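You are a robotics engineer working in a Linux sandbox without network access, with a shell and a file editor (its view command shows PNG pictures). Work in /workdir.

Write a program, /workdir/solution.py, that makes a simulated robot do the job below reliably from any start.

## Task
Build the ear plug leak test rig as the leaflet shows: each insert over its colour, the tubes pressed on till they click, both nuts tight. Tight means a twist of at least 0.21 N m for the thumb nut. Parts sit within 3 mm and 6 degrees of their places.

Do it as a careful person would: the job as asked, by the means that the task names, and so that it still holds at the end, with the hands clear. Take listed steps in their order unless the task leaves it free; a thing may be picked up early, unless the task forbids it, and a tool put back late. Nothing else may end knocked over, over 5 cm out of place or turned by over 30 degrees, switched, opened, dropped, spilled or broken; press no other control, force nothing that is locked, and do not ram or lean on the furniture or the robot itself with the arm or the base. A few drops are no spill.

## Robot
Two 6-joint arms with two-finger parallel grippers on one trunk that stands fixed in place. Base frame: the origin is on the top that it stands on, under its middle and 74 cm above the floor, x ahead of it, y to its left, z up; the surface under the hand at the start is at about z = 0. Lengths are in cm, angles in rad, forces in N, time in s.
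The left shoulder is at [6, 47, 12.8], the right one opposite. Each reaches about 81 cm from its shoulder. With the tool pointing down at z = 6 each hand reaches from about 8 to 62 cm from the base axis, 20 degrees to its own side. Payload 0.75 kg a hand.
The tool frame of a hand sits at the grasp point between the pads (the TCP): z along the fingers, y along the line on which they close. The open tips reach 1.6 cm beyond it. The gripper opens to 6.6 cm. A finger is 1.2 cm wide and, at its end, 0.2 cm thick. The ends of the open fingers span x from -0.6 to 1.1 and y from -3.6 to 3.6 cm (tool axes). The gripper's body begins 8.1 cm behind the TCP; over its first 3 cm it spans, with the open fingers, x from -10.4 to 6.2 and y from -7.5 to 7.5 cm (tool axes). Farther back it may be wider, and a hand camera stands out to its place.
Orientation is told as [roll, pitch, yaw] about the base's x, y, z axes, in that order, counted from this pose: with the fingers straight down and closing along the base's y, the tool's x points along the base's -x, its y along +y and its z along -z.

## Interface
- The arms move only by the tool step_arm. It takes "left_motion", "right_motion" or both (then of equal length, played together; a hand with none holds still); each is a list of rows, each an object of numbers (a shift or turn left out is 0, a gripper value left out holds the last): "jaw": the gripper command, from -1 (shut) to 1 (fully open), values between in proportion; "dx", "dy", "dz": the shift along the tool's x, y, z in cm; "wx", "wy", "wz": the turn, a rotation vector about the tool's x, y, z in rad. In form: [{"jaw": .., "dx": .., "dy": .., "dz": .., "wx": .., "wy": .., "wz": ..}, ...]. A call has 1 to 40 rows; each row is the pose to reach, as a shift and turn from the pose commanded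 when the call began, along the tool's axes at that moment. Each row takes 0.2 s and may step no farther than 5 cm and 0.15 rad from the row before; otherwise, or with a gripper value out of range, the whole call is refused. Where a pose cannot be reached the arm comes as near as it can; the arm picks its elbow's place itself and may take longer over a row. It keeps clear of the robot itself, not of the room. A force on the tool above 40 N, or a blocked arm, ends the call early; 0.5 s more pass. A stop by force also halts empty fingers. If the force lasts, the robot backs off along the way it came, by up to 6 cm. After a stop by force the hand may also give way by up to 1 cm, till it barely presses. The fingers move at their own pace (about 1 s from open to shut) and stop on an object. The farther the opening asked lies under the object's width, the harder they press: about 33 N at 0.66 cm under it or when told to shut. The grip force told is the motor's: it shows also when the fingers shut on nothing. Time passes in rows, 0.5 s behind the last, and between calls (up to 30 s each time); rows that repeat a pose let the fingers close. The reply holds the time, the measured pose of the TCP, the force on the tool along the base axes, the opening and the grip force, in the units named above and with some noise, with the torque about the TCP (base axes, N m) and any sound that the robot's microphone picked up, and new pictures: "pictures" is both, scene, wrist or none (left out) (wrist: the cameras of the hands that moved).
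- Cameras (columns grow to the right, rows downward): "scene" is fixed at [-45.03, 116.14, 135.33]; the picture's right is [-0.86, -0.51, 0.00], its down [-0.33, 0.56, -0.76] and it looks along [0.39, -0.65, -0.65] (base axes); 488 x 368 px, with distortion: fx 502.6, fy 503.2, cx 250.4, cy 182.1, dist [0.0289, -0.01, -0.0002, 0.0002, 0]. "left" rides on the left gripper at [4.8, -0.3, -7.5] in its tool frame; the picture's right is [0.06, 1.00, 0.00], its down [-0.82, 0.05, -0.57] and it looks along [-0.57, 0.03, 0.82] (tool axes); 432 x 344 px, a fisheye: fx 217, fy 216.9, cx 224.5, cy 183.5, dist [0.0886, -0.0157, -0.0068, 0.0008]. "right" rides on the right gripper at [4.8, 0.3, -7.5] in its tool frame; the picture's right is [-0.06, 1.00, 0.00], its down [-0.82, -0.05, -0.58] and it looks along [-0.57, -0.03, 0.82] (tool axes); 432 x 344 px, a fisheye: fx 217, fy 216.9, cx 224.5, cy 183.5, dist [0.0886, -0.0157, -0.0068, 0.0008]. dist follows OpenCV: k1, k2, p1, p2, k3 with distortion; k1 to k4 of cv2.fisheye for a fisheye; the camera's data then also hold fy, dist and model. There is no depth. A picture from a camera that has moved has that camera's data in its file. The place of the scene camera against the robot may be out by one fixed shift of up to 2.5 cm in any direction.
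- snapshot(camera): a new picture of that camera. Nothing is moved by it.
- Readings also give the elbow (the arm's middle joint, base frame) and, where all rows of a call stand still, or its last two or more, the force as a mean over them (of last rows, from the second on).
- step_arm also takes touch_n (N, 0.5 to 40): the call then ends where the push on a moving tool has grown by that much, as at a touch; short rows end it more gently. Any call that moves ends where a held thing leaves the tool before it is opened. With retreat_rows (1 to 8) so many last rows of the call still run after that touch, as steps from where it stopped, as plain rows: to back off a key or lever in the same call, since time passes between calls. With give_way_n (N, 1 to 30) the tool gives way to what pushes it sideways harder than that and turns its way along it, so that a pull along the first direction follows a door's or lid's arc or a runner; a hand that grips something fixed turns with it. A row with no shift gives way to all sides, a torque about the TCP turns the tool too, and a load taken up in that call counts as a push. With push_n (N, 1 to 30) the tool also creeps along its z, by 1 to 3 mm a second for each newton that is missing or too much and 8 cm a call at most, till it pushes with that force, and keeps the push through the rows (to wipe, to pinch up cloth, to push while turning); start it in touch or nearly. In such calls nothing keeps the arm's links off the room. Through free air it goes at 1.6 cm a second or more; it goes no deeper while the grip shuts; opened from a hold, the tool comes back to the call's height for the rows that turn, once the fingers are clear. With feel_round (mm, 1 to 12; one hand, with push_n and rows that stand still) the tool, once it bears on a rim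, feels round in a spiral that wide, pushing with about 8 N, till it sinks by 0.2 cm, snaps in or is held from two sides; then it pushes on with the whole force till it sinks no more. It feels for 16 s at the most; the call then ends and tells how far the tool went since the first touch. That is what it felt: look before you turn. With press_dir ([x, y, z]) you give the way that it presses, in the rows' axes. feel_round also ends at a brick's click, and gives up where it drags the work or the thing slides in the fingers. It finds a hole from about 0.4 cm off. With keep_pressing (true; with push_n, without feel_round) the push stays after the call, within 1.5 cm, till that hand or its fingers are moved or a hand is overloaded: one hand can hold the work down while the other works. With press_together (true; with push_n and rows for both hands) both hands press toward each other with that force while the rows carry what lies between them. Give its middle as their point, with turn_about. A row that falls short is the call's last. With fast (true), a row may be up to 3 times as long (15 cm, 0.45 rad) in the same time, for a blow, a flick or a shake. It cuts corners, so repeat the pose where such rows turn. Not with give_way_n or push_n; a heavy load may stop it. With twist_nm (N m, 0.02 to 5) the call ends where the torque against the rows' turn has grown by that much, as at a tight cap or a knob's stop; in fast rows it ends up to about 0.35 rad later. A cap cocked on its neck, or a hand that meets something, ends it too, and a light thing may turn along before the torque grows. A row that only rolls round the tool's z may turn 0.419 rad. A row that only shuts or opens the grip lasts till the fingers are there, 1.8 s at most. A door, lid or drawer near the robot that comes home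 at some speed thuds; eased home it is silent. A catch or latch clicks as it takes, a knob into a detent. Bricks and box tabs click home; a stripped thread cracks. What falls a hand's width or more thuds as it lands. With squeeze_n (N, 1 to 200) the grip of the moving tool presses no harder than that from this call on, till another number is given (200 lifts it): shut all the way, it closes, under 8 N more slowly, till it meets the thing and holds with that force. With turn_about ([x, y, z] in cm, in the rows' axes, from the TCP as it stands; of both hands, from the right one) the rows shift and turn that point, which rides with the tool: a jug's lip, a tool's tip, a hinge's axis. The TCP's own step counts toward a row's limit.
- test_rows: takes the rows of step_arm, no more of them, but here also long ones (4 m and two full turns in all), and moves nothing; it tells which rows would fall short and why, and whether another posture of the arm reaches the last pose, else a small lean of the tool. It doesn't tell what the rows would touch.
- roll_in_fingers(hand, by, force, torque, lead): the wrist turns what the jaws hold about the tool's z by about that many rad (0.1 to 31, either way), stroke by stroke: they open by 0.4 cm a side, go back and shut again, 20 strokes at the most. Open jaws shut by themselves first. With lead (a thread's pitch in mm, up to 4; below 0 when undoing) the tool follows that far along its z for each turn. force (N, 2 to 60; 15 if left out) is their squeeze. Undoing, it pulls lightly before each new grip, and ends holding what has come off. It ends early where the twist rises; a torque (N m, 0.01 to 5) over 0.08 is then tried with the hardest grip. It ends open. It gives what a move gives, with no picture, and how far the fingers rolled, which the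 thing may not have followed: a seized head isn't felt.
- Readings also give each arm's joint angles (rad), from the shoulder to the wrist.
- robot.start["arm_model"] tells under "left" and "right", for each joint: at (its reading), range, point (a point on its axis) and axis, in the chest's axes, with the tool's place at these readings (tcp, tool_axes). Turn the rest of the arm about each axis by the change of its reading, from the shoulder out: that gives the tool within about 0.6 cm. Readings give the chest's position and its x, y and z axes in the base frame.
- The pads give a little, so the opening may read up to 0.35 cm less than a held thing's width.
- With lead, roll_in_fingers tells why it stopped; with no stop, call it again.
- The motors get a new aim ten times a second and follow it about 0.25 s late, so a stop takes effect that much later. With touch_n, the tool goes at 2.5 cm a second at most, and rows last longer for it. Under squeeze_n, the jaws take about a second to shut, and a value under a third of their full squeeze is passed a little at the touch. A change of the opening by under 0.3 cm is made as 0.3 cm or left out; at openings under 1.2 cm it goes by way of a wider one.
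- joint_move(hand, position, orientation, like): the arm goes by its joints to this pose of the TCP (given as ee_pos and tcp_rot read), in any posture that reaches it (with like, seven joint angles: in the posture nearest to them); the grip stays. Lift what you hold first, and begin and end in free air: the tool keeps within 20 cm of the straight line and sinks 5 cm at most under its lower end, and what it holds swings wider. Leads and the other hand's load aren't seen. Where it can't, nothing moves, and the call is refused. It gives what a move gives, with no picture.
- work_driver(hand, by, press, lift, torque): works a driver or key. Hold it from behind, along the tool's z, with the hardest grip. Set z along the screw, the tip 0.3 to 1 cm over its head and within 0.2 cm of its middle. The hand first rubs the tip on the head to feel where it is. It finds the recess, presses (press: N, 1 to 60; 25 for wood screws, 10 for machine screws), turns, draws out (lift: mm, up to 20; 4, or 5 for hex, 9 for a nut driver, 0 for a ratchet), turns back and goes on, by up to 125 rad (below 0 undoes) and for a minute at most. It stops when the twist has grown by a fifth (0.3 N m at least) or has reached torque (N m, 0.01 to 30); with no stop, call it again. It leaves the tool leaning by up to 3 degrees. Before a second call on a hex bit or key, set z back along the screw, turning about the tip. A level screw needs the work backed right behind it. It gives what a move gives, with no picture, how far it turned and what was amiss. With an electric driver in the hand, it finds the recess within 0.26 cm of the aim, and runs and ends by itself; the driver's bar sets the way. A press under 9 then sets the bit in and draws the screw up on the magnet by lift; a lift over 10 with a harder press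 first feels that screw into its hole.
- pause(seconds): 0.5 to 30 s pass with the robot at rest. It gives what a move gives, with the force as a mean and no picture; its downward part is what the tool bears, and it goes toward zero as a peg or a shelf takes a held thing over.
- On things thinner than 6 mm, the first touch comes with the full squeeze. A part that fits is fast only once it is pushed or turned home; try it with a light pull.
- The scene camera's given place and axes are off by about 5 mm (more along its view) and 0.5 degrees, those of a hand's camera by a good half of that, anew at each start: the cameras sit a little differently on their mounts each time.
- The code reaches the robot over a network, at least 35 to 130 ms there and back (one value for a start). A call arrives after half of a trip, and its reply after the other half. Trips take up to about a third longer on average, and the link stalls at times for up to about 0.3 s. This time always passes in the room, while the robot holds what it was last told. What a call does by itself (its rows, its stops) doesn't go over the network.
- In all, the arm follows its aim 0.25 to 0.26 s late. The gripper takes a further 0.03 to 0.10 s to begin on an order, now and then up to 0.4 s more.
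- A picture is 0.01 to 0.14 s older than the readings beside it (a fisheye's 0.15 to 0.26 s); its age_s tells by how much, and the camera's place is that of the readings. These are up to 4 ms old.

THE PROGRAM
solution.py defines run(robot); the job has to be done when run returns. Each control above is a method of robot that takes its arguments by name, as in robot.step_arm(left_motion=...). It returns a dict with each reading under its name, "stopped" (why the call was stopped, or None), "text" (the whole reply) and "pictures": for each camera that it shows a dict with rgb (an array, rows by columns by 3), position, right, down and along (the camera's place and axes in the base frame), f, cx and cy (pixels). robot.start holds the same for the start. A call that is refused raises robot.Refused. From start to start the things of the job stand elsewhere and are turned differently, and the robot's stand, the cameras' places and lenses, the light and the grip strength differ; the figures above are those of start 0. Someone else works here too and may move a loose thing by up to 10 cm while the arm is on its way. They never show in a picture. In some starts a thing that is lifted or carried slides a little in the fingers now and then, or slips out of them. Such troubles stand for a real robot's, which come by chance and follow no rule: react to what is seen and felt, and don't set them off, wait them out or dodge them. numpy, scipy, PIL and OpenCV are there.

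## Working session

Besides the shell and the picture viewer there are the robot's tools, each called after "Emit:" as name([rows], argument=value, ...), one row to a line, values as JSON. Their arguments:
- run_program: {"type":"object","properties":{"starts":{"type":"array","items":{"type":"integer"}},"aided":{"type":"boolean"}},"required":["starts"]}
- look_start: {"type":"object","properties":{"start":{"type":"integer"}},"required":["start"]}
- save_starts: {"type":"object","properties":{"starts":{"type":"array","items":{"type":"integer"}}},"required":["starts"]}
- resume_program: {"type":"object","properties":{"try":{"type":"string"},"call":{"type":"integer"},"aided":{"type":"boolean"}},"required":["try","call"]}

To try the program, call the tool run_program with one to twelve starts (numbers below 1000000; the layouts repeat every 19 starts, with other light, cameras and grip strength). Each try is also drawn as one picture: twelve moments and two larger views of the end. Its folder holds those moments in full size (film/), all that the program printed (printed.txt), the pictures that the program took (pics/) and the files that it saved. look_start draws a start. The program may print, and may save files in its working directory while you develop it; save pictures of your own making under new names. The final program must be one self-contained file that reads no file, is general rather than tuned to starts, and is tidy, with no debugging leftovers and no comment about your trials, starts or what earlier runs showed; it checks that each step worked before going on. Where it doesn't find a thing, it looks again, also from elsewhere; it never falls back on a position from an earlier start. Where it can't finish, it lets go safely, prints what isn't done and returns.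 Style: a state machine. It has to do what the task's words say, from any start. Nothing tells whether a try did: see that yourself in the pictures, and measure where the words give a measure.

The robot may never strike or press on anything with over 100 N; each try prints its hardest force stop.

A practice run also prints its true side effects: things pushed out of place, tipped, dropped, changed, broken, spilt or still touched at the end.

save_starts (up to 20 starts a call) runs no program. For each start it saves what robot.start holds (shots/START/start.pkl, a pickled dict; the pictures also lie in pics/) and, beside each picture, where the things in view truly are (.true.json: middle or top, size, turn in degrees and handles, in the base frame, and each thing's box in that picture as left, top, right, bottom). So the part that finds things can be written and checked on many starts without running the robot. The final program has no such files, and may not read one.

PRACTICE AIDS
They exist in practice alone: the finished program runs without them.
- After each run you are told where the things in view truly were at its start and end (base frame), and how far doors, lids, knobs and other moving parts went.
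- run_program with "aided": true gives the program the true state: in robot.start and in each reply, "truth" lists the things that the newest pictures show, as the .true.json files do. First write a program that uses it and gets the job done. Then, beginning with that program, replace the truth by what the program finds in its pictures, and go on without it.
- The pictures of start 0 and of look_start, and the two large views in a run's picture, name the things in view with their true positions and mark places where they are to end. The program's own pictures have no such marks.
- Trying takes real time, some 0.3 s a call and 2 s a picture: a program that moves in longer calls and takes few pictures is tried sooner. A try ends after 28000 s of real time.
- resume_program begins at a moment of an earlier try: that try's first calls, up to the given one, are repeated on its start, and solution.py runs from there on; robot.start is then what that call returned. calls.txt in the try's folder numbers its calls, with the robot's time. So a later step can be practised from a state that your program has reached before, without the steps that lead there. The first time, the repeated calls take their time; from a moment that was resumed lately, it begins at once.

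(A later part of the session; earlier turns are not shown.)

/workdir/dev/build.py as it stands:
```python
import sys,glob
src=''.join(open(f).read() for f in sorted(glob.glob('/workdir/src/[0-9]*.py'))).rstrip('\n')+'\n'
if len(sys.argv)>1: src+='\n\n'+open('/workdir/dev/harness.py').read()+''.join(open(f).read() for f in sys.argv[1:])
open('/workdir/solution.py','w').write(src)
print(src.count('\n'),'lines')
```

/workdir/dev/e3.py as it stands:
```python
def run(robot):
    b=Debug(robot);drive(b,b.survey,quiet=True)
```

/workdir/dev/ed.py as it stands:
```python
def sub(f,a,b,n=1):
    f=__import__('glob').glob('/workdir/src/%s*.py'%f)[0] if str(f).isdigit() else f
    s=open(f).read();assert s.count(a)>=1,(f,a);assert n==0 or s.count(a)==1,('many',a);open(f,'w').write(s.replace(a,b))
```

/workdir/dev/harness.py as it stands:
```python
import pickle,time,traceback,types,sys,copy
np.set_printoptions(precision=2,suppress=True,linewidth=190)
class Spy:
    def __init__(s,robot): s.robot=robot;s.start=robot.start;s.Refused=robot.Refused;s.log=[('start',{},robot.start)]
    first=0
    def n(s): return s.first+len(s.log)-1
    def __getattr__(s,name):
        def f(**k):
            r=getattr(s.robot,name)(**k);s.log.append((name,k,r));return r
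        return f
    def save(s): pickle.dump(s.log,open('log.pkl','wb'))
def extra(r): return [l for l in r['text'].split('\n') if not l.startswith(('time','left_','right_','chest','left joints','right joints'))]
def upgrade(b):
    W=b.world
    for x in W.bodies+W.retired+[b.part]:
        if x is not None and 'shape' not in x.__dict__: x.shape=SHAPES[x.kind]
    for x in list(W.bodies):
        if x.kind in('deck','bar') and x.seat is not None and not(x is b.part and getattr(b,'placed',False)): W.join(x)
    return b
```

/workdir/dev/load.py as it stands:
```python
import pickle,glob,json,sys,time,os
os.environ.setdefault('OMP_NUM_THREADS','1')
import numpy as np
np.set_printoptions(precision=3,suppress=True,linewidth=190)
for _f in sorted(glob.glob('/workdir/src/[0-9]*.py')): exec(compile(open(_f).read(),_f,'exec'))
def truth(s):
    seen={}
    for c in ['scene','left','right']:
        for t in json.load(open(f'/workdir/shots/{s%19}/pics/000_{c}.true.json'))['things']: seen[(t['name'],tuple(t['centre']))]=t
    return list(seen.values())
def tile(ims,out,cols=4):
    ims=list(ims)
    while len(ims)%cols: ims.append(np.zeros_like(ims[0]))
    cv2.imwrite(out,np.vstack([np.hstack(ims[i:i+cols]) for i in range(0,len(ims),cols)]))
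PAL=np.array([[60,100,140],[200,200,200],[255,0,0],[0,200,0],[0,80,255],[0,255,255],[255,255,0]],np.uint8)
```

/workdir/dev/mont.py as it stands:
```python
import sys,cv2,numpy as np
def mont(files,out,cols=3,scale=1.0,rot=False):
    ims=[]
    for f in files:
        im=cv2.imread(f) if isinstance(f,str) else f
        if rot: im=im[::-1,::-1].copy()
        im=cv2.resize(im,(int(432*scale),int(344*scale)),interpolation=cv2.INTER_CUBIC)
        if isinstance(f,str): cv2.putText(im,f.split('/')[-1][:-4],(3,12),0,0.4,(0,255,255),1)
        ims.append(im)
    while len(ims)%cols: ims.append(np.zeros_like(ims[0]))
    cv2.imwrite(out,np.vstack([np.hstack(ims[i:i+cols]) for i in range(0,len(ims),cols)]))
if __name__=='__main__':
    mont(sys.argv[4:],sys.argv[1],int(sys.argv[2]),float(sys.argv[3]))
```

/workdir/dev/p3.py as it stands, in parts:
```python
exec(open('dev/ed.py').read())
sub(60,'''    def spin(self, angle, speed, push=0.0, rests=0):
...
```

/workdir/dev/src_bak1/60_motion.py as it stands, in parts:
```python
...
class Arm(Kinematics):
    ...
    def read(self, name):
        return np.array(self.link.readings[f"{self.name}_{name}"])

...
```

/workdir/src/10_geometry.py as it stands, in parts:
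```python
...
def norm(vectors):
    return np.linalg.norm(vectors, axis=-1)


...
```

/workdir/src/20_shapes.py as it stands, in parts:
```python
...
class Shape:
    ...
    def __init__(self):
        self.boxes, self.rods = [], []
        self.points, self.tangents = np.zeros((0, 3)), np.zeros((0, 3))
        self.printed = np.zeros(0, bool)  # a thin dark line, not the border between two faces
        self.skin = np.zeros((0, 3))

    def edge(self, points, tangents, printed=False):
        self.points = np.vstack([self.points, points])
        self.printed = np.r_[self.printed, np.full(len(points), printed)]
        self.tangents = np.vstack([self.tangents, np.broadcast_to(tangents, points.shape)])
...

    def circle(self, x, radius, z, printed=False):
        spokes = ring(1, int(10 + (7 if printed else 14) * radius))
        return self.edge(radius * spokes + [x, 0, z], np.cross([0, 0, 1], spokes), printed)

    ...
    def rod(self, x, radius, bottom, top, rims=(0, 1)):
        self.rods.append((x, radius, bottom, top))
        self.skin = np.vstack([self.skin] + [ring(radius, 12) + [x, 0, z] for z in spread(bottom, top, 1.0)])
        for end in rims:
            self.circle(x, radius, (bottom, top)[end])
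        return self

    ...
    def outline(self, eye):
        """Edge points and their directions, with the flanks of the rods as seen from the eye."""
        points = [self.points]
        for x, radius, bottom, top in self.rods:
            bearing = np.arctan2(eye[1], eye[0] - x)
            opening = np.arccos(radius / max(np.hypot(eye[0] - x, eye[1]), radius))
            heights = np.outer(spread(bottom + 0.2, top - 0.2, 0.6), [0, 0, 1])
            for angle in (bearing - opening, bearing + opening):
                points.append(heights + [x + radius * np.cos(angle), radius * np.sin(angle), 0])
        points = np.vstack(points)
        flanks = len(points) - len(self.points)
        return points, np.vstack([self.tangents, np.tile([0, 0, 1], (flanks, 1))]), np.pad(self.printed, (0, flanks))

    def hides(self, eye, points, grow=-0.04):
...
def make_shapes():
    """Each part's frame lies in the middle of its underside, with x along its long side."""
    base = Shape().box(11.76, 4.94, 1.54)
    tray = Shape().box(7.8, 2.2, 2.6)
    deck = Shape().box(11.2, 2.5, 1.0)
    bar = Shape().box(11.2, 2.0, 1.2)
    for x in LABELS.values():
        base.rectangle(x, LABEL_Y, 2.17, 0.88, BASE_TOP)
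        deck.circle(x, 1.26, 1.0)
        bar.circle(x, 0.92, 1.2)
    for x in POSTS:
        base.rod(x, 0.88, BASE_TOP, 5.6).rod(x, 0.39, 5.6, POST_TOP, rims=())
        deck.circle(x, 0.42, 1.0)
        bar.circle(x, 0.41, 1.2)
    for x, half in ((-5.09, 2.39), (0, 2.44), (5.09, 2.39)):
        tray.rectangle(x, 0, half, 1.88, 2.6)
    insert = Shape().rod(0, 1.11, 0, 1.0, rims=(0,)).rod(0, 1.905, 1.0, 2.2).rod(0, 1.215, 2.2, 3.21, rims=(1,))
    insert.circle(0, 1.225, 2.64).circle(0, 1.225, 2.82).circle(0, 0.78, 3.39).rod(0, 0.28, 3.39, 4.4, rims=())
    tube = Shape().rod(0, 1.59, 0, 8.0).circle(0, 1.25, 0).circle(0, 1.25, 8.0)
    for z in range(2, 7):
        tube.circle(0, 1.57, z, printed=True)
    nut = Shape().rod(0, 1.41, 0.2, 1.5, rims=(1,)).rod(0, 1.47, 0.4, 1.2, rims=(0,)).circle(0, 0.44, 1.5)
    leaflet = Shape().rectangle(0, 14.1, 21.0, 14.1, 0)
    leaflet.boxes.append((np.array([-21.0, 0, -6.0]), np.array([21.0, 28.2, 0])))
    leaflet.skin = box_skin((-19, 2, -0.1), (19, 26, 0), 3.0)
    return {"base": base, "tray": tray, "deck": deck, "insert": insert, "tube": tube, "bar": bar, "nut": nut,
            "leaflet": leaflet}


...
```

View /workdir/dev/m.png

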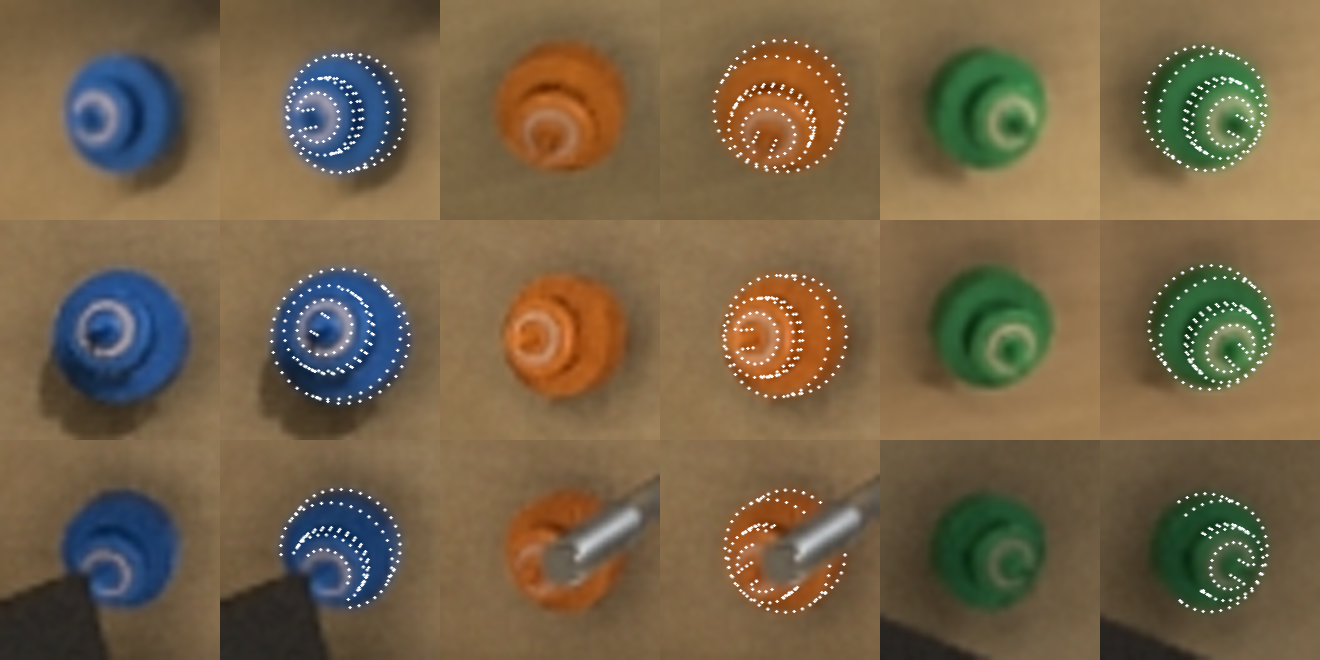

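```bash
cd /workdir && cat > dev/p4.py <<'EOF'
exec(open('dev/ed.py').read())
sub(20,'''        self.skin = np.zeros((0, 3))

    def edge(self, points, tangents, printed=False):
        self.points = np.vstack([self.points, points])
''','''        self.fine = np.zeros(0, bool)     # a detail that shows only from close by
        self.skin = np.zeros((0, 3))

    def edge(self, points, tangents, printed=False, fine=False):
        self.points = np.vstack([self.points, points])
        self.fine = np.r_[self.fine, np.full(len(points), fine)]
''')
sub(20,'''    def circle(self, x, radius, z, printed=False):''','''    def circle(self, x, radius, z, printed=False, fine=False):''')
sub(20,'np.cross([0, 0, 1], spokes), printed)','np.cross([0, 0, 1], spokes), printed, fine)')
sub(20,'''        points = [self.points]
''','''        kept = ~self.fine | (norm(eye) < 20)
        points = [self.points[kept]]
''')
sub(20,'''        flanks = len(points) - len(self.points)
        return points, np.vstack([self.tangents, np.tile([0, 0, 1], (flanks, 1))]), np.pad(self.printed, (0, flanks))
''','''        flanks = len(points) - kept.sum()
        tangents = np.vstack([self.tangents[kept], np.tile([0, 0, 1], (flanks, 1))])
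        return points, tangents, np.pad(self.printed[kept], (0, flanks))
''')
sub(20,'''.rod(0, 1.215, 2.2, 3.21, rims=(1,))
    insert.circle(0, 1.225, 2.64).circle(0, 1.225, 2.82).circle(0, 0.78, 3.39).rod(0, 0.28, 3.39, 4.4, rims=())
''','''.rod(0, 1.215, 2.2, 3.21, rims=())
    insert.circle(0, 0.78, 3.39).rod(0, 0.28, 3.39, 4.4, rims=())
    for z in (2.64, 2.82, 3.21):
        insert.circle(0, 1.22, z, fine=True)
''')
EOF
python dev/p4.py; python dev/q2.py insert | tail -14;  python dev/q2.py tray deck bar base | tail -4
```

```text
('insert', np.float64(0.28), 'flank', '') 1069 hit 0.83 found 1.00 off 0.46
('insert', np.float64(0.78), np.float64(3.39), 'far') 1546 hit 0.54 found 0.99 off 0.75
('insert', np.float64(0.78), np.float64(3.39), 'near') 1812 hit 0.57 found 0.99 off 0.68
('insert', np.float64(1.11), np.float64(0.0), 'near') 416 hit 0.76 found 0.93 off -0.00
('insert', np.float64(1.21), 'flank', '') 45 hit 0.20 found 0.82 off -2.16
('insert', np.float64(1.22), 'flank', '') 1028 hit 0.17 found 0.84 off -2.02
('insert', np.float64(1.9), 'flank', '') 923 hit 0.99 found 1.00 off -0.20
('insert', np.float64(1.9), np.float64(1.0), 'far') 191 hit 0.98 found 0.99 off -0.08
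('insert', np.float64(1.9), np.float64(1.0), 'near') 3174 hit 0.83 found 0.95 off -0.25
('insert', np.float64(1.9), np.float64(2.2), 'far') 2691 hit 0.99 found 1.00 off -0.12
('insert', np.float64(1.9), np.float64(2.2), 'near') 3211 hit 0.83 found 0.94 off 0.02
('insert', np.float64(1.91), 'flank', '') 139 hit 1.00 found 1.00 off -0.18
insert 187 [[0.66, 0.72, 0.76], [0.47, 0.6, 0.68], [0.66, 0.83, 0.9], [1.0, 1.0, 1.0]] 0.9786096256684492
base 138 [[0.77, 0.82, 0.86], [0.66, 0.73, 0.8], [0.82, 0.87, 0.9], [1.0, 1.0, 1.0]] 1.0
deck 88 [[0.85, 0.88, 0.97], [0.75, 0.75, 0.75], [0.84, 0.87, 0.88], [1.0, 1.0, 1.0]] 1.0
bar 38 [[0.75, 0.83, 0.91], [0.73, 0.75, 0.75], [0.85, 0.88, 0.91], [1.0, 1.0, 1.0]] 1.0
tray 75 [[0.6, 0.74, 0.82], [0.51, 0.62, 0.74], [0.71, 0.88, 0.99], [1.0, 1.0, 1.0]] 0.96
```

```bash
cd /workdir
python dev/build.py dev/dbg.py dev/e3.py
```

```text
1989 lines
```

Emit:
run_program(starts=[20,22,23,26])

```text
start 20: the program ran to its end; ended at 1282 s after 567 calls; force stops 0; side effects: none; picture: runs/045_start20/film.png
truly, at the start (base frame, cm): leak rig base middle [36.8, -4.9, 9.5], turned -91.0 degrees; drip tray middle [18.8, -11.3, 1.3], turned -71.0 degrees; deck plate middle [40.7, 20.8, 0.5], turned 86.0 degrees; canal insert middle [18.7, 4.0, 2.2], turned 42.0 degrees; canal insert middle [45.1, -39.1, 2.2], turned 29.0 degrees; canal insert middle [27.9, 12.5, 2.2], turned 75.0 degrees; clamp bar middle [23.8, -28.0, 0.6], turned -22.0 degrees; water tube middle [21.2, -42.0, 1.5], turned 3.0 degrees; water tube middle [43.9, -23.6, 1.5], turned -32.0 degrees; water tube middle [33.4, -45.3, 1.5], turned -111.0 degrees; thumb nut middle [45.8, -8.2, 0.8], turned -51.0 degrees; thumb nut middle [18.8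, 19.7, 0.8], turned 36.0 degrees; teal swim shirt middle [33.3, 57.0, 3.0], its own corners (two of the hem, then the upper outer ends) [[25.6, 59.1, 0.2], [32.2, 54.1, 0.5], [32.1, 48.4, 0.1], [27.8, 65.9, 0.1]], the middle of its top edge [43.2, 54.5, 0.9], 18% lying open; leak rig leaflet middle [60.4, -9.0, 13.3], turned -90.0 degrees
truly, at the end (base frame, cm): leak rig base middle [36.7, -3.4, 9.5], turned -91.0 degrees; drip tray middle [36.7, -3.4, 2.9], turned -91.0 degrees; deck plate middle [36.7, -3.3, 6.1], turned 89.0 degrees; canal insert middle [36.8, 1.9, 7.8], turned -165.0 degrees; canal insert middle [36.7, -3.3, 7.8], turned 100.0 degrees; canal insert middle [36.7, -8.6, 7.8], turned 11.0 degrees; clamp bar middle [36.8, -3.3, 16.4], turned -91.0 degrees; water tube middle [36.7, -3.3, 11.8], turned -60.0 degrees; water tube middle [36.7, -8.6, 11.8], turned -171.0 degrees; water tube middle [36.8, 1.9, 11.8], turned 22.0 degrees; thumb nut middle [45.8, -8.2, 0.8], turned -51.0 degrees; thumb nut middle [36.8, 6.4, 17.8], turned -137.0 degrees; teal swim shirt middle [33.3, 57.0, 3.0], its own corners (two of the hem, then the upper outer ends) [[25.6, 59.1, 0.2], [32.2, 54.1, 0.5], [32.1, 48.4, 0.1], [27.8, 65.9, 0.1]], the middle of its top edge [43.2, 54.5, 0.9], 18% lying open
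left 4 real 1143 s
#545 plan nut: no grip reaches the part
#547 plan nut: no grip reaches the part
#549 plan nut: no grip reaches the part
#551 plan nut: no grip reaches the part
#553 plan nut: no grip reaches the part
#555 plan nut: no grip reaches the part
#557 plan nut: no grip reaches the part
#559 plan nut: no grip reaches the part
#561 plan nut: no grip reaches the part
#563 plan nut: no grip reaches the part
#565 plan nut: no grip reaches the part

start 22: the program ran to its end; ended at 1288 s after 532 calls; force stops 0; side effects: leak tube1 is still touched; picture: runs/045_start22/film.png
truly, at the start (base frame, cm): leak rig base middle [26.7, -7.0, 9.5], turned -85.0 degrees; drip tray middle [21.4, 19.7, 1.3], turned 89.0 degrees; deck plate middle [37.9, 25.2, 0.5], turned -97.0 degrees; canal insert middle [39.2, -9.7, 2.2], turned 59.0 degrees; canal insert middle [13.0, -17.5, 2.2], turned -137.0 degrees; canal insert middle [39.4, -1.2, 2.2], turned 101.0 degrees; clamp bar middle [33.0, -28.5, 0.6], turned 0.0 degrees; water tube middle [33.0, -38.4, 1.5], turned -114.0 degrees; water tube middle [13.1, -4.1, 1.5], turned -76.0 degrees; water tube middle [42.1, -21.4, 1.5], turned -137.0 degrees; thumb nut middle [29.1, 20.8, 0.8], turned 135.0 degrees; thumb nut middle [13.1, 26.5, 0.8], turned -179.0 degrees; teal swim shirt middle [28.3, 62.0, 3.0], its own corners (two of the hem, then the upper outer ends) [[20.6, 64.1, 0.2], [27.2, 59.1, 0.5], [27.1, 53.4, 0.1], [22.8, 70.9, 0.1]], the middle of its top edge [38.2, 59.5, 0.9], 18% lying open; leak rig leaflet middle [55.4, -4.0, 13.3], turned -90.0 degrees
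truly, at the end (base frame, cm): leak rig base middle [26.7, -7.0, 9.5], turned -85.0 degrees; drip tray middle [26.6, -7.1, 2.9], turned 95.0 degrees; deck plate middle [26.6, -7.0, 6.1], turned -85.0 degrees; canal insert middle [26.2, -1.8, 7.8], turned 90.0 degrees; canal insert middle [26.6, -7.0, 7.8], turned -116.0 degrees; canal insert middle [27.1, -12.2, 7.8], turned -29.0 degrees; clamp bar middle [33.0, -28.5, 0.6], turned 0.0 degrees; water tube middle [26.2, -1.8, 11.8], turned 35.0 degrees; water tube middle [27.1, -12.1, 19.5], turned -160.0 degrees; water tube middle [26.6, -7.0, 11.8], turned -119.0 degrees; thumb nut middle [29.1, 20.8, 0.8], turned 135.0 degrees; thumb nut middle [13.1, 26.5, 0.8], turned -179.0 degrees; teal swim shirt middle [28.3, 62.0, 3.0], its own corners (two of the hem, then the upper outer ends) [[20.6, 64.1, 0.2], [27.2, 59.1, 0.5], [27.1, 53.4, 0.1], [22.8, 70.9, 0.1]], the middle of its top edge [38.2, 59.5, 0.9], 18% lying open; leak rig leaflet middle [55.4, -4.0, 13.3], turned -90.0 degrees
left 7 real 1219 s
#344 approach tube: the part is not where it was
#426 seat tube: the part is blocked
#452 grasp tube: the part does not show in the hand
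#486 seat tube: the part does not show in the hand
#499 seat tube: the part does not show in the hand
#514 seat tube: the part does not show in the hand
#527 seat tube: the part does not show in the hand
#529 reroute tube: there is no spot to pass the part on
#530 reroute tube: there is no spot to pass the part on
#531 reroute tube: there is no spot to pass the part on
#532 reroute tube: there is no spot to pass the part on
#532 give_up tube: there is no spot to set the part down

start 23: the program ran to its end; ended at 1724 s after 780 calls; force stops 0; side effects: none; picture: runs/045_start23/film.png
truly, at the start (base frame, cm): leak rig base middle [28.0, -2.6, 9.5], turned -88.0 degrees; drip tray middle [13.5, -0.4, 1.3], turned -120.0 degrees; deck plate middle [27.0, 19.7, 0.5], turned -10.0 degrees; canal insert middle [14.4, -32.0, 2.2], turned 171.0 degrees; canal insert middle [18.8, -19.4, 2.2], turned -172.0 degrees; canal insert middle [40.0, -3.5, 2.2], turned 101.0 degrees; clamp bar middle [21.3, -37.1, 0.6], turned -88.0 degrees; water tube middle [4.4, -16.7, 1.5], turned -126.0 degrees; water tube middle [39.6, 8.0, 1.5], turned -19.0 degrees; water tube middle [33.3, -32.6, 1.5], turned 33.0 degrees; thumb nut middle [14.3, 30.6, 0.8], turned 44.0 degrees; thumb nut middle [10.1, 13.7, 0.8], turned 104.0 degrees; teal swim shirt middle [28.3, 62.0, 3.0], its own corners (two of the hem, then the upper outer ends) [[20.6, 64.1, 0.2], [27.2, 59.1, 0.5], [27.1, 53.4, 0.1], [22.8, 70.9, 0.1]], the middle of its top edge [38.1, 59.5, 0.9], 18% lying open
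truly, at the end (base frame, cm): leak rig base middle [28.0, -2.5, 9.5], turned -89.0 degrees; drip tray middle [28.1, -2.7, 3.0], turned -89.0 degrees; deck plate middle [28.0, -2.5, 6.1], turned -89.0 degrees; canal insert middle [27.9, 2.6, 7.8], turned 83.0 degrees; canal insert middle [28.0, -2.5, 7.8], turned 173.0 degrees; canal insert middle [28.2, -7.7, 7.8], turned -79.0 degrees; clamp bar middle [28.0, -2.4, 16.4], turned 91.0 degrees; water tube middle [28.0, -2.5, 11.8], turned 61.0 degrees; water tube middle [28.2, -7.7, 11.8], turned 178.0 degrees; water tube middle [27.9, 2.6, 11.8], turned -147.0 degrees; thumb nut middle [28.2, -12.3, 17.7], turned 101.0 degrees; thumb nut middle [27.8, 7.3, 17.7], turned -9.0 degrees; teal swim shirt middle [28.3, 62.0, 3.0], its own corners (two of the hem, then the upper outer ends) [[20.6, 64.1, 0.2], [27.2, 59.1, 0.5], [27.1, 53.4, 0.1], [22.8, 70.9, 0.1]], the middle of its top edge [38.1, 59.5, 0.9], 18% lying open
left 0 real 1742 s

start 26: the program ran to its end; ended at 2009 s after 937 calls; force stops 2, the hardest at 41 N; side effects: none; picture: runs/045_start26/film.png
truly, at the start (base frame, cm): leak rig base middle [28.0, -4.0, 9.5], turned -90.0 degrees; drip tray middle [17.9, -11.7, 1.3], turned -88.0 degrees; deck plate middle [30.4, 34.3, 0.5], turned -21.0 degrees; canal insert middle [33.4, -20.3, 2.2], turned 55.0 degrees; canal insert middle [38.4, -6.2, 2.2], turned 108.0 degrees; canal insert middle [16.6, 9.1, 2.2], turned -113.0 degrees; clamp bar middle [28.8, -36.4, 0.6], turned -66.0 degrees; water tube middle [7.7, -17.5, 1.5], turned -54.0 degrees; water tube middle [10.3, -30.9, 1.5], turned -164.0 degrees; water tube middle [37.6, 3.9, 1.5], turned 149.0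 degrees; thumb nut middle [9.0, 0.5, 0.8], turned 174.0 degrees; thumb nut middle [31.7, 22.4, 0.8], turned -148.0 degrees; leak rig leaflet middle [54.1, -5.1, 13.3], turned -95.0 degrees
truly, at the end (base frame, cm): leak rig base middle [28.0, -4.0, 9.5], turned -90.0 degrees; drip tray middle [28.1, -4.1, 2.9], turned -90.0 degrees; deck plate middle [28.0, -4.0, 6.1], turned -90.0 degrees; canal insert middle [36.9, 7.7, 1.6], turned -110.0 degrees; canal insert middle [28.1, -4.0, 7.8], turned 106.0 degrees; canal insert middle [28.0, -9.3, 7.8], turned -135.0 degrees; clamp bar middle [28.8, -36.4, 0.6], turned -66.0 degrees; water tube middle [28.0, 1.1, 10.6], turned -158.0 degrees; water tube middle [10.3, -30.9, 1.5], turned -164.0 degrees; water tube middle [40.3, 3.0, 1.5], turned 161.0 degrees; thumb nut middle [9.0, 0.5, 0.8], turned 174.0 degrees; thumb nut middle [31.7, 22.4, 0.8], turned -148.0 degrees; teal swim shirt middle [28.3, 62.0, 3.0], its own corners (two of the hem, then the upper outer ends) [[20.6, 64.1, 0.2], [27.2, 59.1, 0.5], [27.1, 53.4, 0.1], [22.8, 70.9, 0.1]], the middle of its top edge [38.2, 59.5, 0.9], 18% lying open
left 9 real 1740 s
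#211 seat insert: the part is blocked
#359 seat insert: the part is blocked
#571 press tube: the arm has stopped (stopped in row 2 (left hand): the force on the to
#584 check tube: the part is not in its place
#627 check tube: the part is not in its place
#668 check tube: the part is not in its place
#708 check tube: the part is not in its place
#748 check tube: the part is not in its place
#788 check tube: the part is not in its place
#825 check tube: the part is not in its place
#883 press tube: the arm has stopped (stopped in row 3 (left hand): the force on the to
#898 check tube: the part is not in its place
```

```bash
cd /workdir; grep -v "^   #.* look\|heard" runs/045_start23/log.txt | cut -c1-220 | awk 'NR<400' | grep -v "^#[0-9]* t[0-9/]* \(plan\|approach\|grasp\|carry\|release\|check\|advance\) " | head -90
```

```text
#0 t0/0 survey fit the tray at x = 0.0
   unfound []
    left [13.76 -0.52  1.3 ] cost 0.7 1.5 tilt -14 h 5.5 10.4 
#53 t180/147 seat fit the tray at x = 0.0
    left [27.33 19.53  0.5 ] cost 0.8 1.6 tilt -14 h 5.5 15.9 
#109 t275/230 seat fit the deck at x = 0.0
#132 t334/284 tow fit the deck at x = 0.0
    right [ 14.7  -32.12   2.33] cost 1.4 2.9 tilt -25 h 5.5 3.5 
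#152 t400/333 seat fit the blue insert at x = -5.2
    right [ 19.1  -19.54   2.33] cost 0.5 2.9 tilt -0 h 5.5 3.5 
#178 t461/384 seat fit the orange insert at x = 0.0
    right [40.27 -3.76  2.33] cost 0.7 2.8 tilt -0 h 5.5 5.0 
#206 t528/440 seat fit the green insert at x = 5.2
    right [ 33.64 -32.88   1.55] cost 1.0 1.0 tilt 45 h 5.5 3.4 
#234 t606/502 seat fit the tube at x = -5.2
#250 t628/526 press fit the tube at x = -5.2
   push 27 [-0.5 -0.3 -1.8] [ 0.1  0.3 24.1] 2.61
    right [  4.68 -16.73   1.55] cost 1.0 1.9 tilt 45 h 5.5 4.9 
#291 t731/615 seat fit the tube at x = 0.0
#307 t764/656 press fit the tube at x = 0.0
   push 27 [-0.1  0.1 -2.9] [ 1.5 -0.3 25.5] 2.58
    left [40.01  7.7   1.55] cost 1.1 0.6 tilt -90 h 5.5 5.5 [17.17 17.17]
#344 t849/733 seat fit the tube at x = 5.2
    right [19.95 19.92  1.55] cost 1.5 1.4 tilt 45 h 5.5 3.4 
#369 t933/809 seat fit the tube at x = 5.2
#380 t951/834 press fit the tube at x = 5.2
   push 30 [-0.1 -0.5 -3.1] [-2.9 -3.6 23.1] 2.54
    right [ 21.53 -37.35   0.6 ] cost 0.9 1.4 tilt 30 h 5.5 5.699999999999999 
#421 t1044/912 seat fit the bar at x = 0.0
    left [10.37 13.55  0.83] cost 0.5 0.9 tilt -0 h 5.5 2.25 
#458 t1140/1006 seat fit the nut at x = -9.8
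#473 t1161/1032 run_down fit the nut at x = -9.8
0.02    #488 look bl
0.00    #495 look bl
0.03    #501 look bl
0.00    #507 look bl
0.02    #513 look bl
0.04    #520 look bl
0.02 #525 t1276/1152 advance fit the nut at x = -9.8
    left [14.64 30.43  0.83] cost 1.7 1.8 tilt -34 h 5.5 2.25 
#540 t1321/1182 seat fit the nut at x = 9.8
#555 t1347/1207 run_down fit the nut at x = 9.8
0.03    #569 look b
0.03    #579 look b
0.04    #585 look b
0.03    #592 look b
0.05    #601 look b
0.05    #608 look b
0.05 #613 t1474/1327 advance fit the nut at x = 9.8
#613 t1474/1327 tighten tighten the nut at x = 9.8
0.01 0.03 0.02 0.00 0.06 0.05 0.05 0.03 0.05 0.02 0.08 0.06 0.05 0.06 0.06 0.05 0.06 0.01 0.07 0.00 0.04 0.05 0.03 0.03 0.02 0.02 0.07 0.04 -0.01 0.05 0.08 0.06 0.06 0.09 0.07 0.05 0.07 0.09 0.06 0.02 0.07 0.10 0.13 0.12
#671 t1554/1460 tighten tighten the nut at x = -9.8
0.04 0.04 0.04 0.04 0.07 0.06 0.06 0.03 0.04 0.05 0.03 0.05 0.02 0.08 0.04 0.04 0.03 0.04 0.04 0.07 0.05 0.07 0.07 0.01 0.06 0.05 0.06 0.02 0.05 0.06 0.08 0.09 0.11 0.07 0.09 0.09 0.05 0.07 0.05 0.13 0.08 0.09 0.10 0.14 
#763 t1673/1706 tighten tighten the nut at x = 9.8
0.45 0.47 #778 t1713/1736 advance tighten the nut at x = 9.8
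#778 t1713/1736 finish 
```

View /workdir/runs/045_start23/film.png

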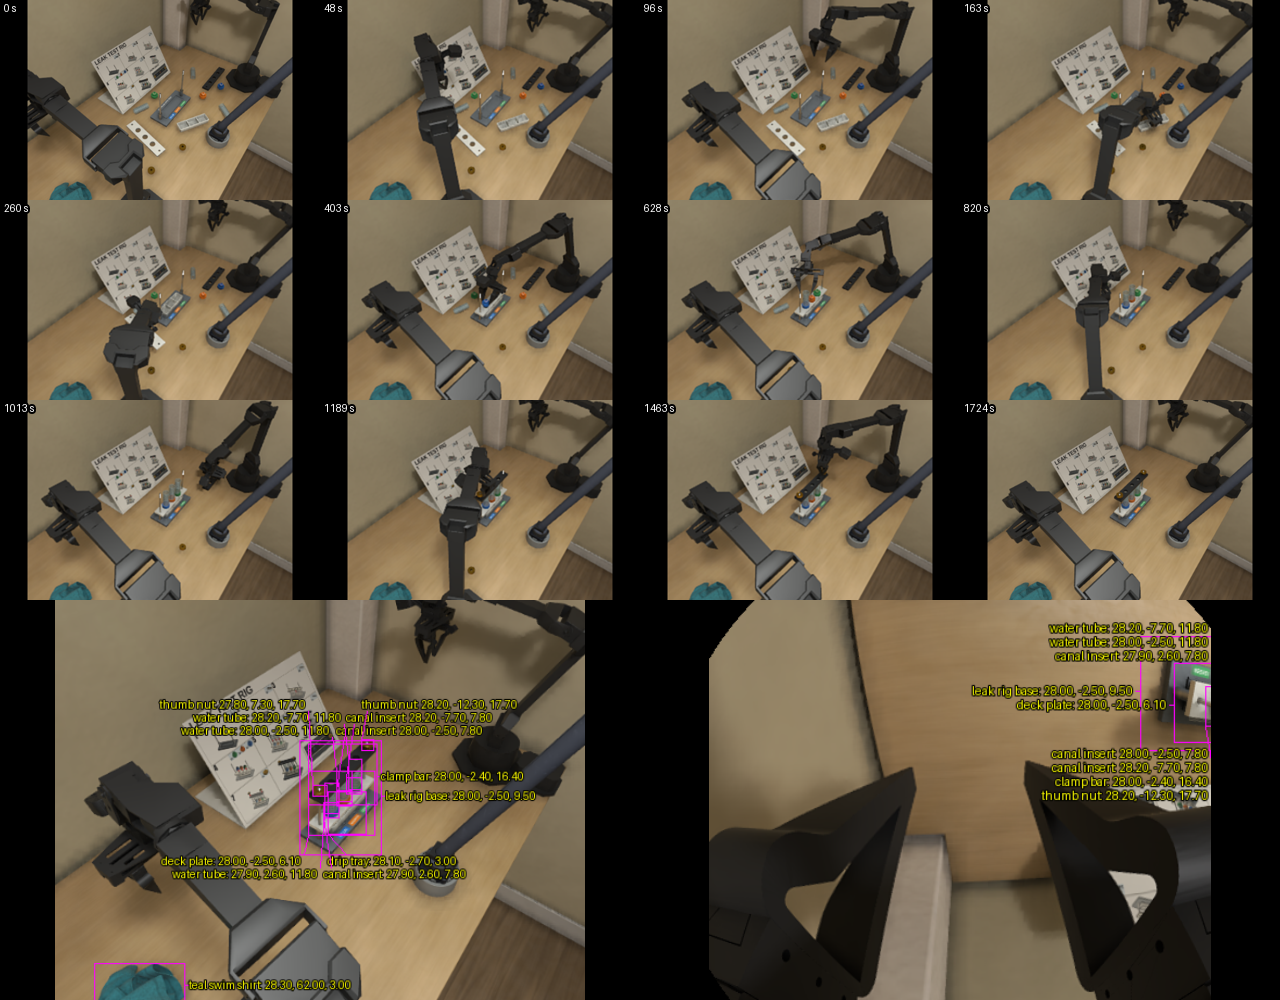

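```bash
cd /workdir && sed -n '/blue insert/,$p' runs/045_start26/log.txt | cut -c1-200 | head -120
```

```text
#138 t340/289 plan fit the blue insert at x = -5.2
    right [ 33.55 -20.19   2.33] cost 0.7 2.4 tilt -0 h 5.5 5.0 
#138 t340/290 approach fit the blue insert at x = -5.2
   #142 look bltii
#142 t359/301 grasp fit the blue insert at x = -5.2
   #150 look blti grip d [ 0.2  0.6 -0.2 -1.4  1.5  0.7]
#150 t378/314 carry fit the blue insert at x = -5.2
   #152 look bltin
   #154 look bltiinn miss [[0.78, 0.43, 5.13]] Fz -0.8
#154 t391/326 seat fit the blue insert at x = -5.2
   #162 look btinn miss [[-0.14, 0.13, 0.75]] Fz -1.4
#163 t403/338 release fit the blue insert at x = -5.2
   #166 look bltinn
#166 t410/343 plan fit the blue insert at x = -5.2
#166 t410/343 check fit the blue insert at x = -5.2
#166 t410/344 advance fit the blue insert at x = -5.2
#166 t410/344 plan fit the orange insert at x = 0.0
    right [38.58 -6.13  2.33] cost 0.6 2.7 tilt -0 h 5.5 3.5 
#166 t410/345 approach fit the orange insert at x = 0.0
   #169 look btin
#169 t419/351 grasp fit the orange insert at x = 0.0
   #177 look btn
#177 t438/365 carry fit the orange insert at x = 0.0
   #179 look bltnn miss [[-0.28, -0.2, 7.49]] Fz -2.0
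   #181 look blnn miss [[-0.52, -0.41, 3.5]] Fz 0.7
#181 t448/376 seat fit the orange insert at x = 0.0
   #191 look bnn miss [[0.43, 0.72, 0.83]] Fz -1.1
   #200 look bnn miss [[0.27, 0.76, 0.77]] Fz -1.3
   #202 look bnn grip d [-0.4  1.3 -0.  -0.4 -0.1  0. ] miss [[0.41, 1.33, 0.71]] Fz 4.0
   #206 look bnn miss [[0.7, 1.13, 0.55]] Fz 1.0
   #210 look bnn miss [[0.8, 1.21, 0.44]] Fz 1.3
SETBACK Setback (fit the orange insert at x = 0.0): the part is blocked
#211 t493/438 recover fit the orange insert at x = 0.0
   #213 look blnn miss [[0.32, -0.07, 2.63]] Fz -0.3
#213 t498/442 plan fit the orange insert at x = 0.0
#213 t498/442 reroute fit the orange insert at x = 0.0
    right [38.57 -6.13  2.33] cost 0.6 0.5 tilt -3 h 5.5 5.5 [ 16. -10.]
#213 t498/447 carry fit the orange insert at x = 0.0
   #215 look bti miss [[0.12, -0.34, 5.34]] Fz -1.9
#215 t508/455 seat fit the orange insert at x = 0.0
#221 t524/466 release fit the orange insert at x = 0.0
   #224 look btii
#224 t530/470 plan fit the orange insert at x = 0.0
    right [ 15.91 -10.02   2.33] cost 0.5 2.7 tilt -0 h 5.5 3.5 
#224 t530/471 approach fit the orange insert at x = 0.0
   #227 look btii
#227 t537/475 grasp fit the orange insert at x = 0.0
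   #235 look bti
#235 t557/487 carry fit the orange insert at x = 0.0
   #237 look bltnn miss [[-0.21, 0.5, 7.43]] Fz 2.7
   #239 look blnn miss [[0.53, 0.6, 3.55]] Fz 0.1
#239 t568/497 seat fit the orange insert at x = 0.0
   #247 look blnn miss [[-0.18, 0.61, 0.86]] Fz -1.2
   #255 look blnn miss [[0.53, 0.88, 0.83]] Fz 2.8
   #262 look bnn miss [[0.46, 0.74, 0.86]] Fz 1.5
   #273 look blnn miss [[0.3, 1.09, 0.85]] Fz 4.6
   #280 look blnn miss [[0.06, 0.81, 0.85]] Fz 4.4
   #291 look bnn miss [[-0.36, 0.96, 0.83]] Fz 2.3
   #297 look blnn miss [[0.27, 0.68, 0.83]] Fz 1.7
   #303 look blnn miss [[0.0, 0.27, 0.81]] Fz 0.7
   #310 look blnn miss [[2.66, 0.78, 1.04]] Fz 3.6
   #321 look blnn miss [[0.7, 0.67, 0.9]] Fz 6.6
   #327 look blnn miss [[0.62, 0.58, 0.87]] Fz 8.7
   #338 look blnn miss [[-0.02, 0.71, 0.84]] Fz -1.6
   #349 look bnn miss [[-0.62, 0.47, 0.76]] Fz -1.9
   #351 look bnn miss [[-0.05, 1.14, 0.69]] Fz 7.3
   #355 look blnn grip d [-0.5 -9.6 -0.   2.4 -0.   0.8] miss [[0.66, 1.93, 0.72]] Fz -2.5
   #358 look bnn miss [[-0.39, 3.71, 1.4]] Fz 7.4
SETBACK Setback (fit the orange insert at x = 0.0): the part is blocked
#359 t706/684 recover fit the orange insert at x = 0.0
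   #361 look bltnn miss [[-0.61, -2.08, 3.85]] Fz -2.8
#361 t711/691 plan fit the orange insert at x = 0.0
#361 t711/691 reroute fit the orange insert at x = 0.0
    right [15.93 -9.99  2.33] cost 0.5 0.5 tilt 8 h 5.5 5.5 [ 16. -10.]
#361 t711/698 carry fit the orange insert at x = 0.0
   #363 look bti miss [[-0.54, -0.94, 5.43]] Fz -1.3
#363 t723/709 seat fit the orange insert at x = 0.0
#369 t739/723 release fit the orange insert at x = 0.0
   #372 look btii
#372 t745/728 plan fit the orange insert at x = 0.0
    right [15.98 -9.97  2.33] cost 0.5 2.7 tilt -0 h 5.5 3.5 
#372 t745/730 approach fit the orange insert at x = 0.0
   #375 look btii
#375 t754/736 grasp fit the orange insert at x = 0.0
   #383 look bti
#383 t773/752 carry fit the orange insert at x = 0.0
   #385 look blnn miss [[-1.06, 0.19, 7.33]] Fz -2.9 GONE Body(kind='tube', tone='grey', pose=array([[-0.  ,  0.86, -0.51, 39.77],
       [-0.  , -0.51, -0.86,  7.44],
       [-1.  ,  0.  ,  0.  ,  1.55],
       [ 0.  ,  0.  ,  0.  ,  1.  ]]), seat=None, sightings=[])
   #387 look blnn miss [[-0.08, -0.57, 3.53]] Fz -3.2
#387 t784/763 seat fit the orange insert at x = 0.0
   #395 look bnn miss [[0.11, 0.68, 0.84]] Fz -1.5
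   #406 look blnn miss [[0.1, 1.05, 0.85]] Fz 0.1
   #412 look blnn miss [[0.3, 0.59, 0.8]] Fz -0.9
   #419 look bnn miss [[0.22, 0.92, 0.81]] Fz 0.4
   #425 look bnn miss [[0.15, 1.04, 0.85]] Fz 7.3
   #432 look blnn miss [[0.27, 0.79, 0.79]] Fz -1.8
   #440 look bnn miss [[-0.18, 0.67, 0.8]] Fz 0.1
   #446 look bnn miss [[0.06, 0.68, 0.8]] Fz -1.7
   #454 look blnn miss [[0.52, 0.74, 0.84]] Fz -0.5
   #461 look bnn miss [[0.22, 0.8, 0.85]] Fz 1.9
   #470 look blnn miss [[-0.01, 3.31, 0.99]] Fz 7.7
   #478 look bnn miss [[0.32, 0.95, 0.81]] Fz -0.8
   #484 look blnn miss [[-0.48, 0.99, 0.76]] Fz -0.7
   #486 look blnn grip d [ 0.1  2.9  0.  -1.1  0.   0.2] miss [[0.32, 1.05, 0.67]] Fz 5.5
#489 t897/897 release fit the orange insert at x = 0.0
   #492 look blnn
#492 t903/902 plan fit the orange insert at x = 0.0
#492 t903/902 check fit the orange insert at x = 0.0
#492 t903/903 advance fit the orange insert at x = 0.0
#492 t903/903 plan fit the green insert at x = 5.2
#492 t903/903 search fit the green insert at x = 5.2
   #495 look bn
#495 t912/911 plan fit the green insert at x = 5.2
    left [16.81  9.21  2.33] cost 0.7 3.1 tilt -12 h 5.5 3.5 
#495 t912/914 approach fit the green insert at x = 5.2
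   #499 look blin
#499 t932/924 grasp fit the green insert at x = 5.2
   #507 look bn grip d [-0.3  0.6 -0.3  0.4  1.1  0.3]
```

```bash
cd /workdir && sed -n '/^#499/,$p' runs/045_start26/log.txt | cut -c1-200 | head -48; cd runs/045_start26; python ../../dev/mont.py ../../dev/m.png 2 0.8 v200.jpg v210.jpg v303.jpg v486.jpg
```

```text
#499 t932/924 grasp fit the green insert at x = 5.2
   #507 look bn grip d [-0.3  0.6 -0.3  0.4  1.1  0.3]
#507 t951/936 carry fit the green insert at x = 5.2
   #509 look blnt
   #511 look blb miss [[-0.15, -0.35, 3.54]] Fz -3.4
#511 t963/948 seat fit the green insert at x = 5.2
   #518 look bbt miss [[0.22, 0.19, 0.59]] Fz -1.5
#519 t975/961 release fit the green insert at x = 5.2
   #522 look blbt
#522 t981/966 plan fit the green insert at x = 5.2
#522 t981/966 check fit the green insert at x = 5.2
#522 t981/967 advance fit the green insert at x = 5.2
#522 t981/967 plan fit the tube at x = -5.2
    right [  7.87 -17.48   1.55] cost 1.0 1.0 tilt 45 h 5.5 3.4 
#522 t981/970 approach fit the tube at x = -5.2
   #526 look bbttn
#526 t1002/984 grasp fit the tube at x = -5.2
   #534 look bbtn grip d [-0.5  0.1  0.1  0.7 -0.  -0.9]
#534 t1022/998 carry fit the tube at x = -5.2
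   #536 look b UNSEEN
   #538 look bnn miss [[-0.62, -1.11, 3.37]] Fz -2.0
#538 t1039/1015 seat fit the tube at x = -5.2
   #545 look bnn base d -0.6 0.1 0.2 miss [[-0.5, 0.84, 0.44]] Fz -0.8
#546 t1050/1025 release fit the tube at x = -5.2
   #549 look bnn base d -1.2 -0.1 0.3
#549 t1056/1029 plan fit the tube at x = -5.2
#549 t1056/1029 check fit the tube at x = -5.2
#549 t1056/1030 press fit the tube at x = -5.2
   #552 look blnt base d -1.2 -0.1 0.3
   #571 step_arm stopped in row 2 (left hand): the force on the tool passed its limit at 40 N (the readings are from after the stop); the commanded pose is now the measured one stops so far: 1, the ha
SETBACK Setback (fit the tube at x = -5.2): the arm has stopped (stopped in row 2 (left hand): the force on the tool passed its limit at 40 N (the readings are from after the stop); the commanded pose
#571 t1098/1064 recover fit the tube at x = -5.2
   #572 joint_move  stops so far: 1, the hardest at 40 N
   #573 step_arm  stops so far: 1, the hardest at 40 N
   #574 step_arm  stops so far: 1, the hardest at 40 N
   #575 step_arm  stops so far: 1, the hardest at 40 N
   #575 look blnt base d -0.7 0.0 0.2
#575 t1105/1069 plan fit the tube at x = -5.2
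#575 t1105/1069 check fit the tube at x = -5.2
   #576 step_arm  stops so far: 1, the hardest at 40 N
   #577 step_arm  stops so far: 1, the hardest at 40 N
   #578 step_arm  stops so far: 1, the hardest at 40 N
   #578 look blnt base d -0.4 0.0 0.1
   #579 step_arm  stops so far: 1, the hardest at 40 N
   #580 step_arm  stops so far: 1, the hardest at 40 N
   #581 step_arm  stops so far: 1, the hardest at 40 N
   #581 look blnt base d -0.4 0.0 0.1
   #582 step_arm  stops so far: 1, the hardest at 40 N
```

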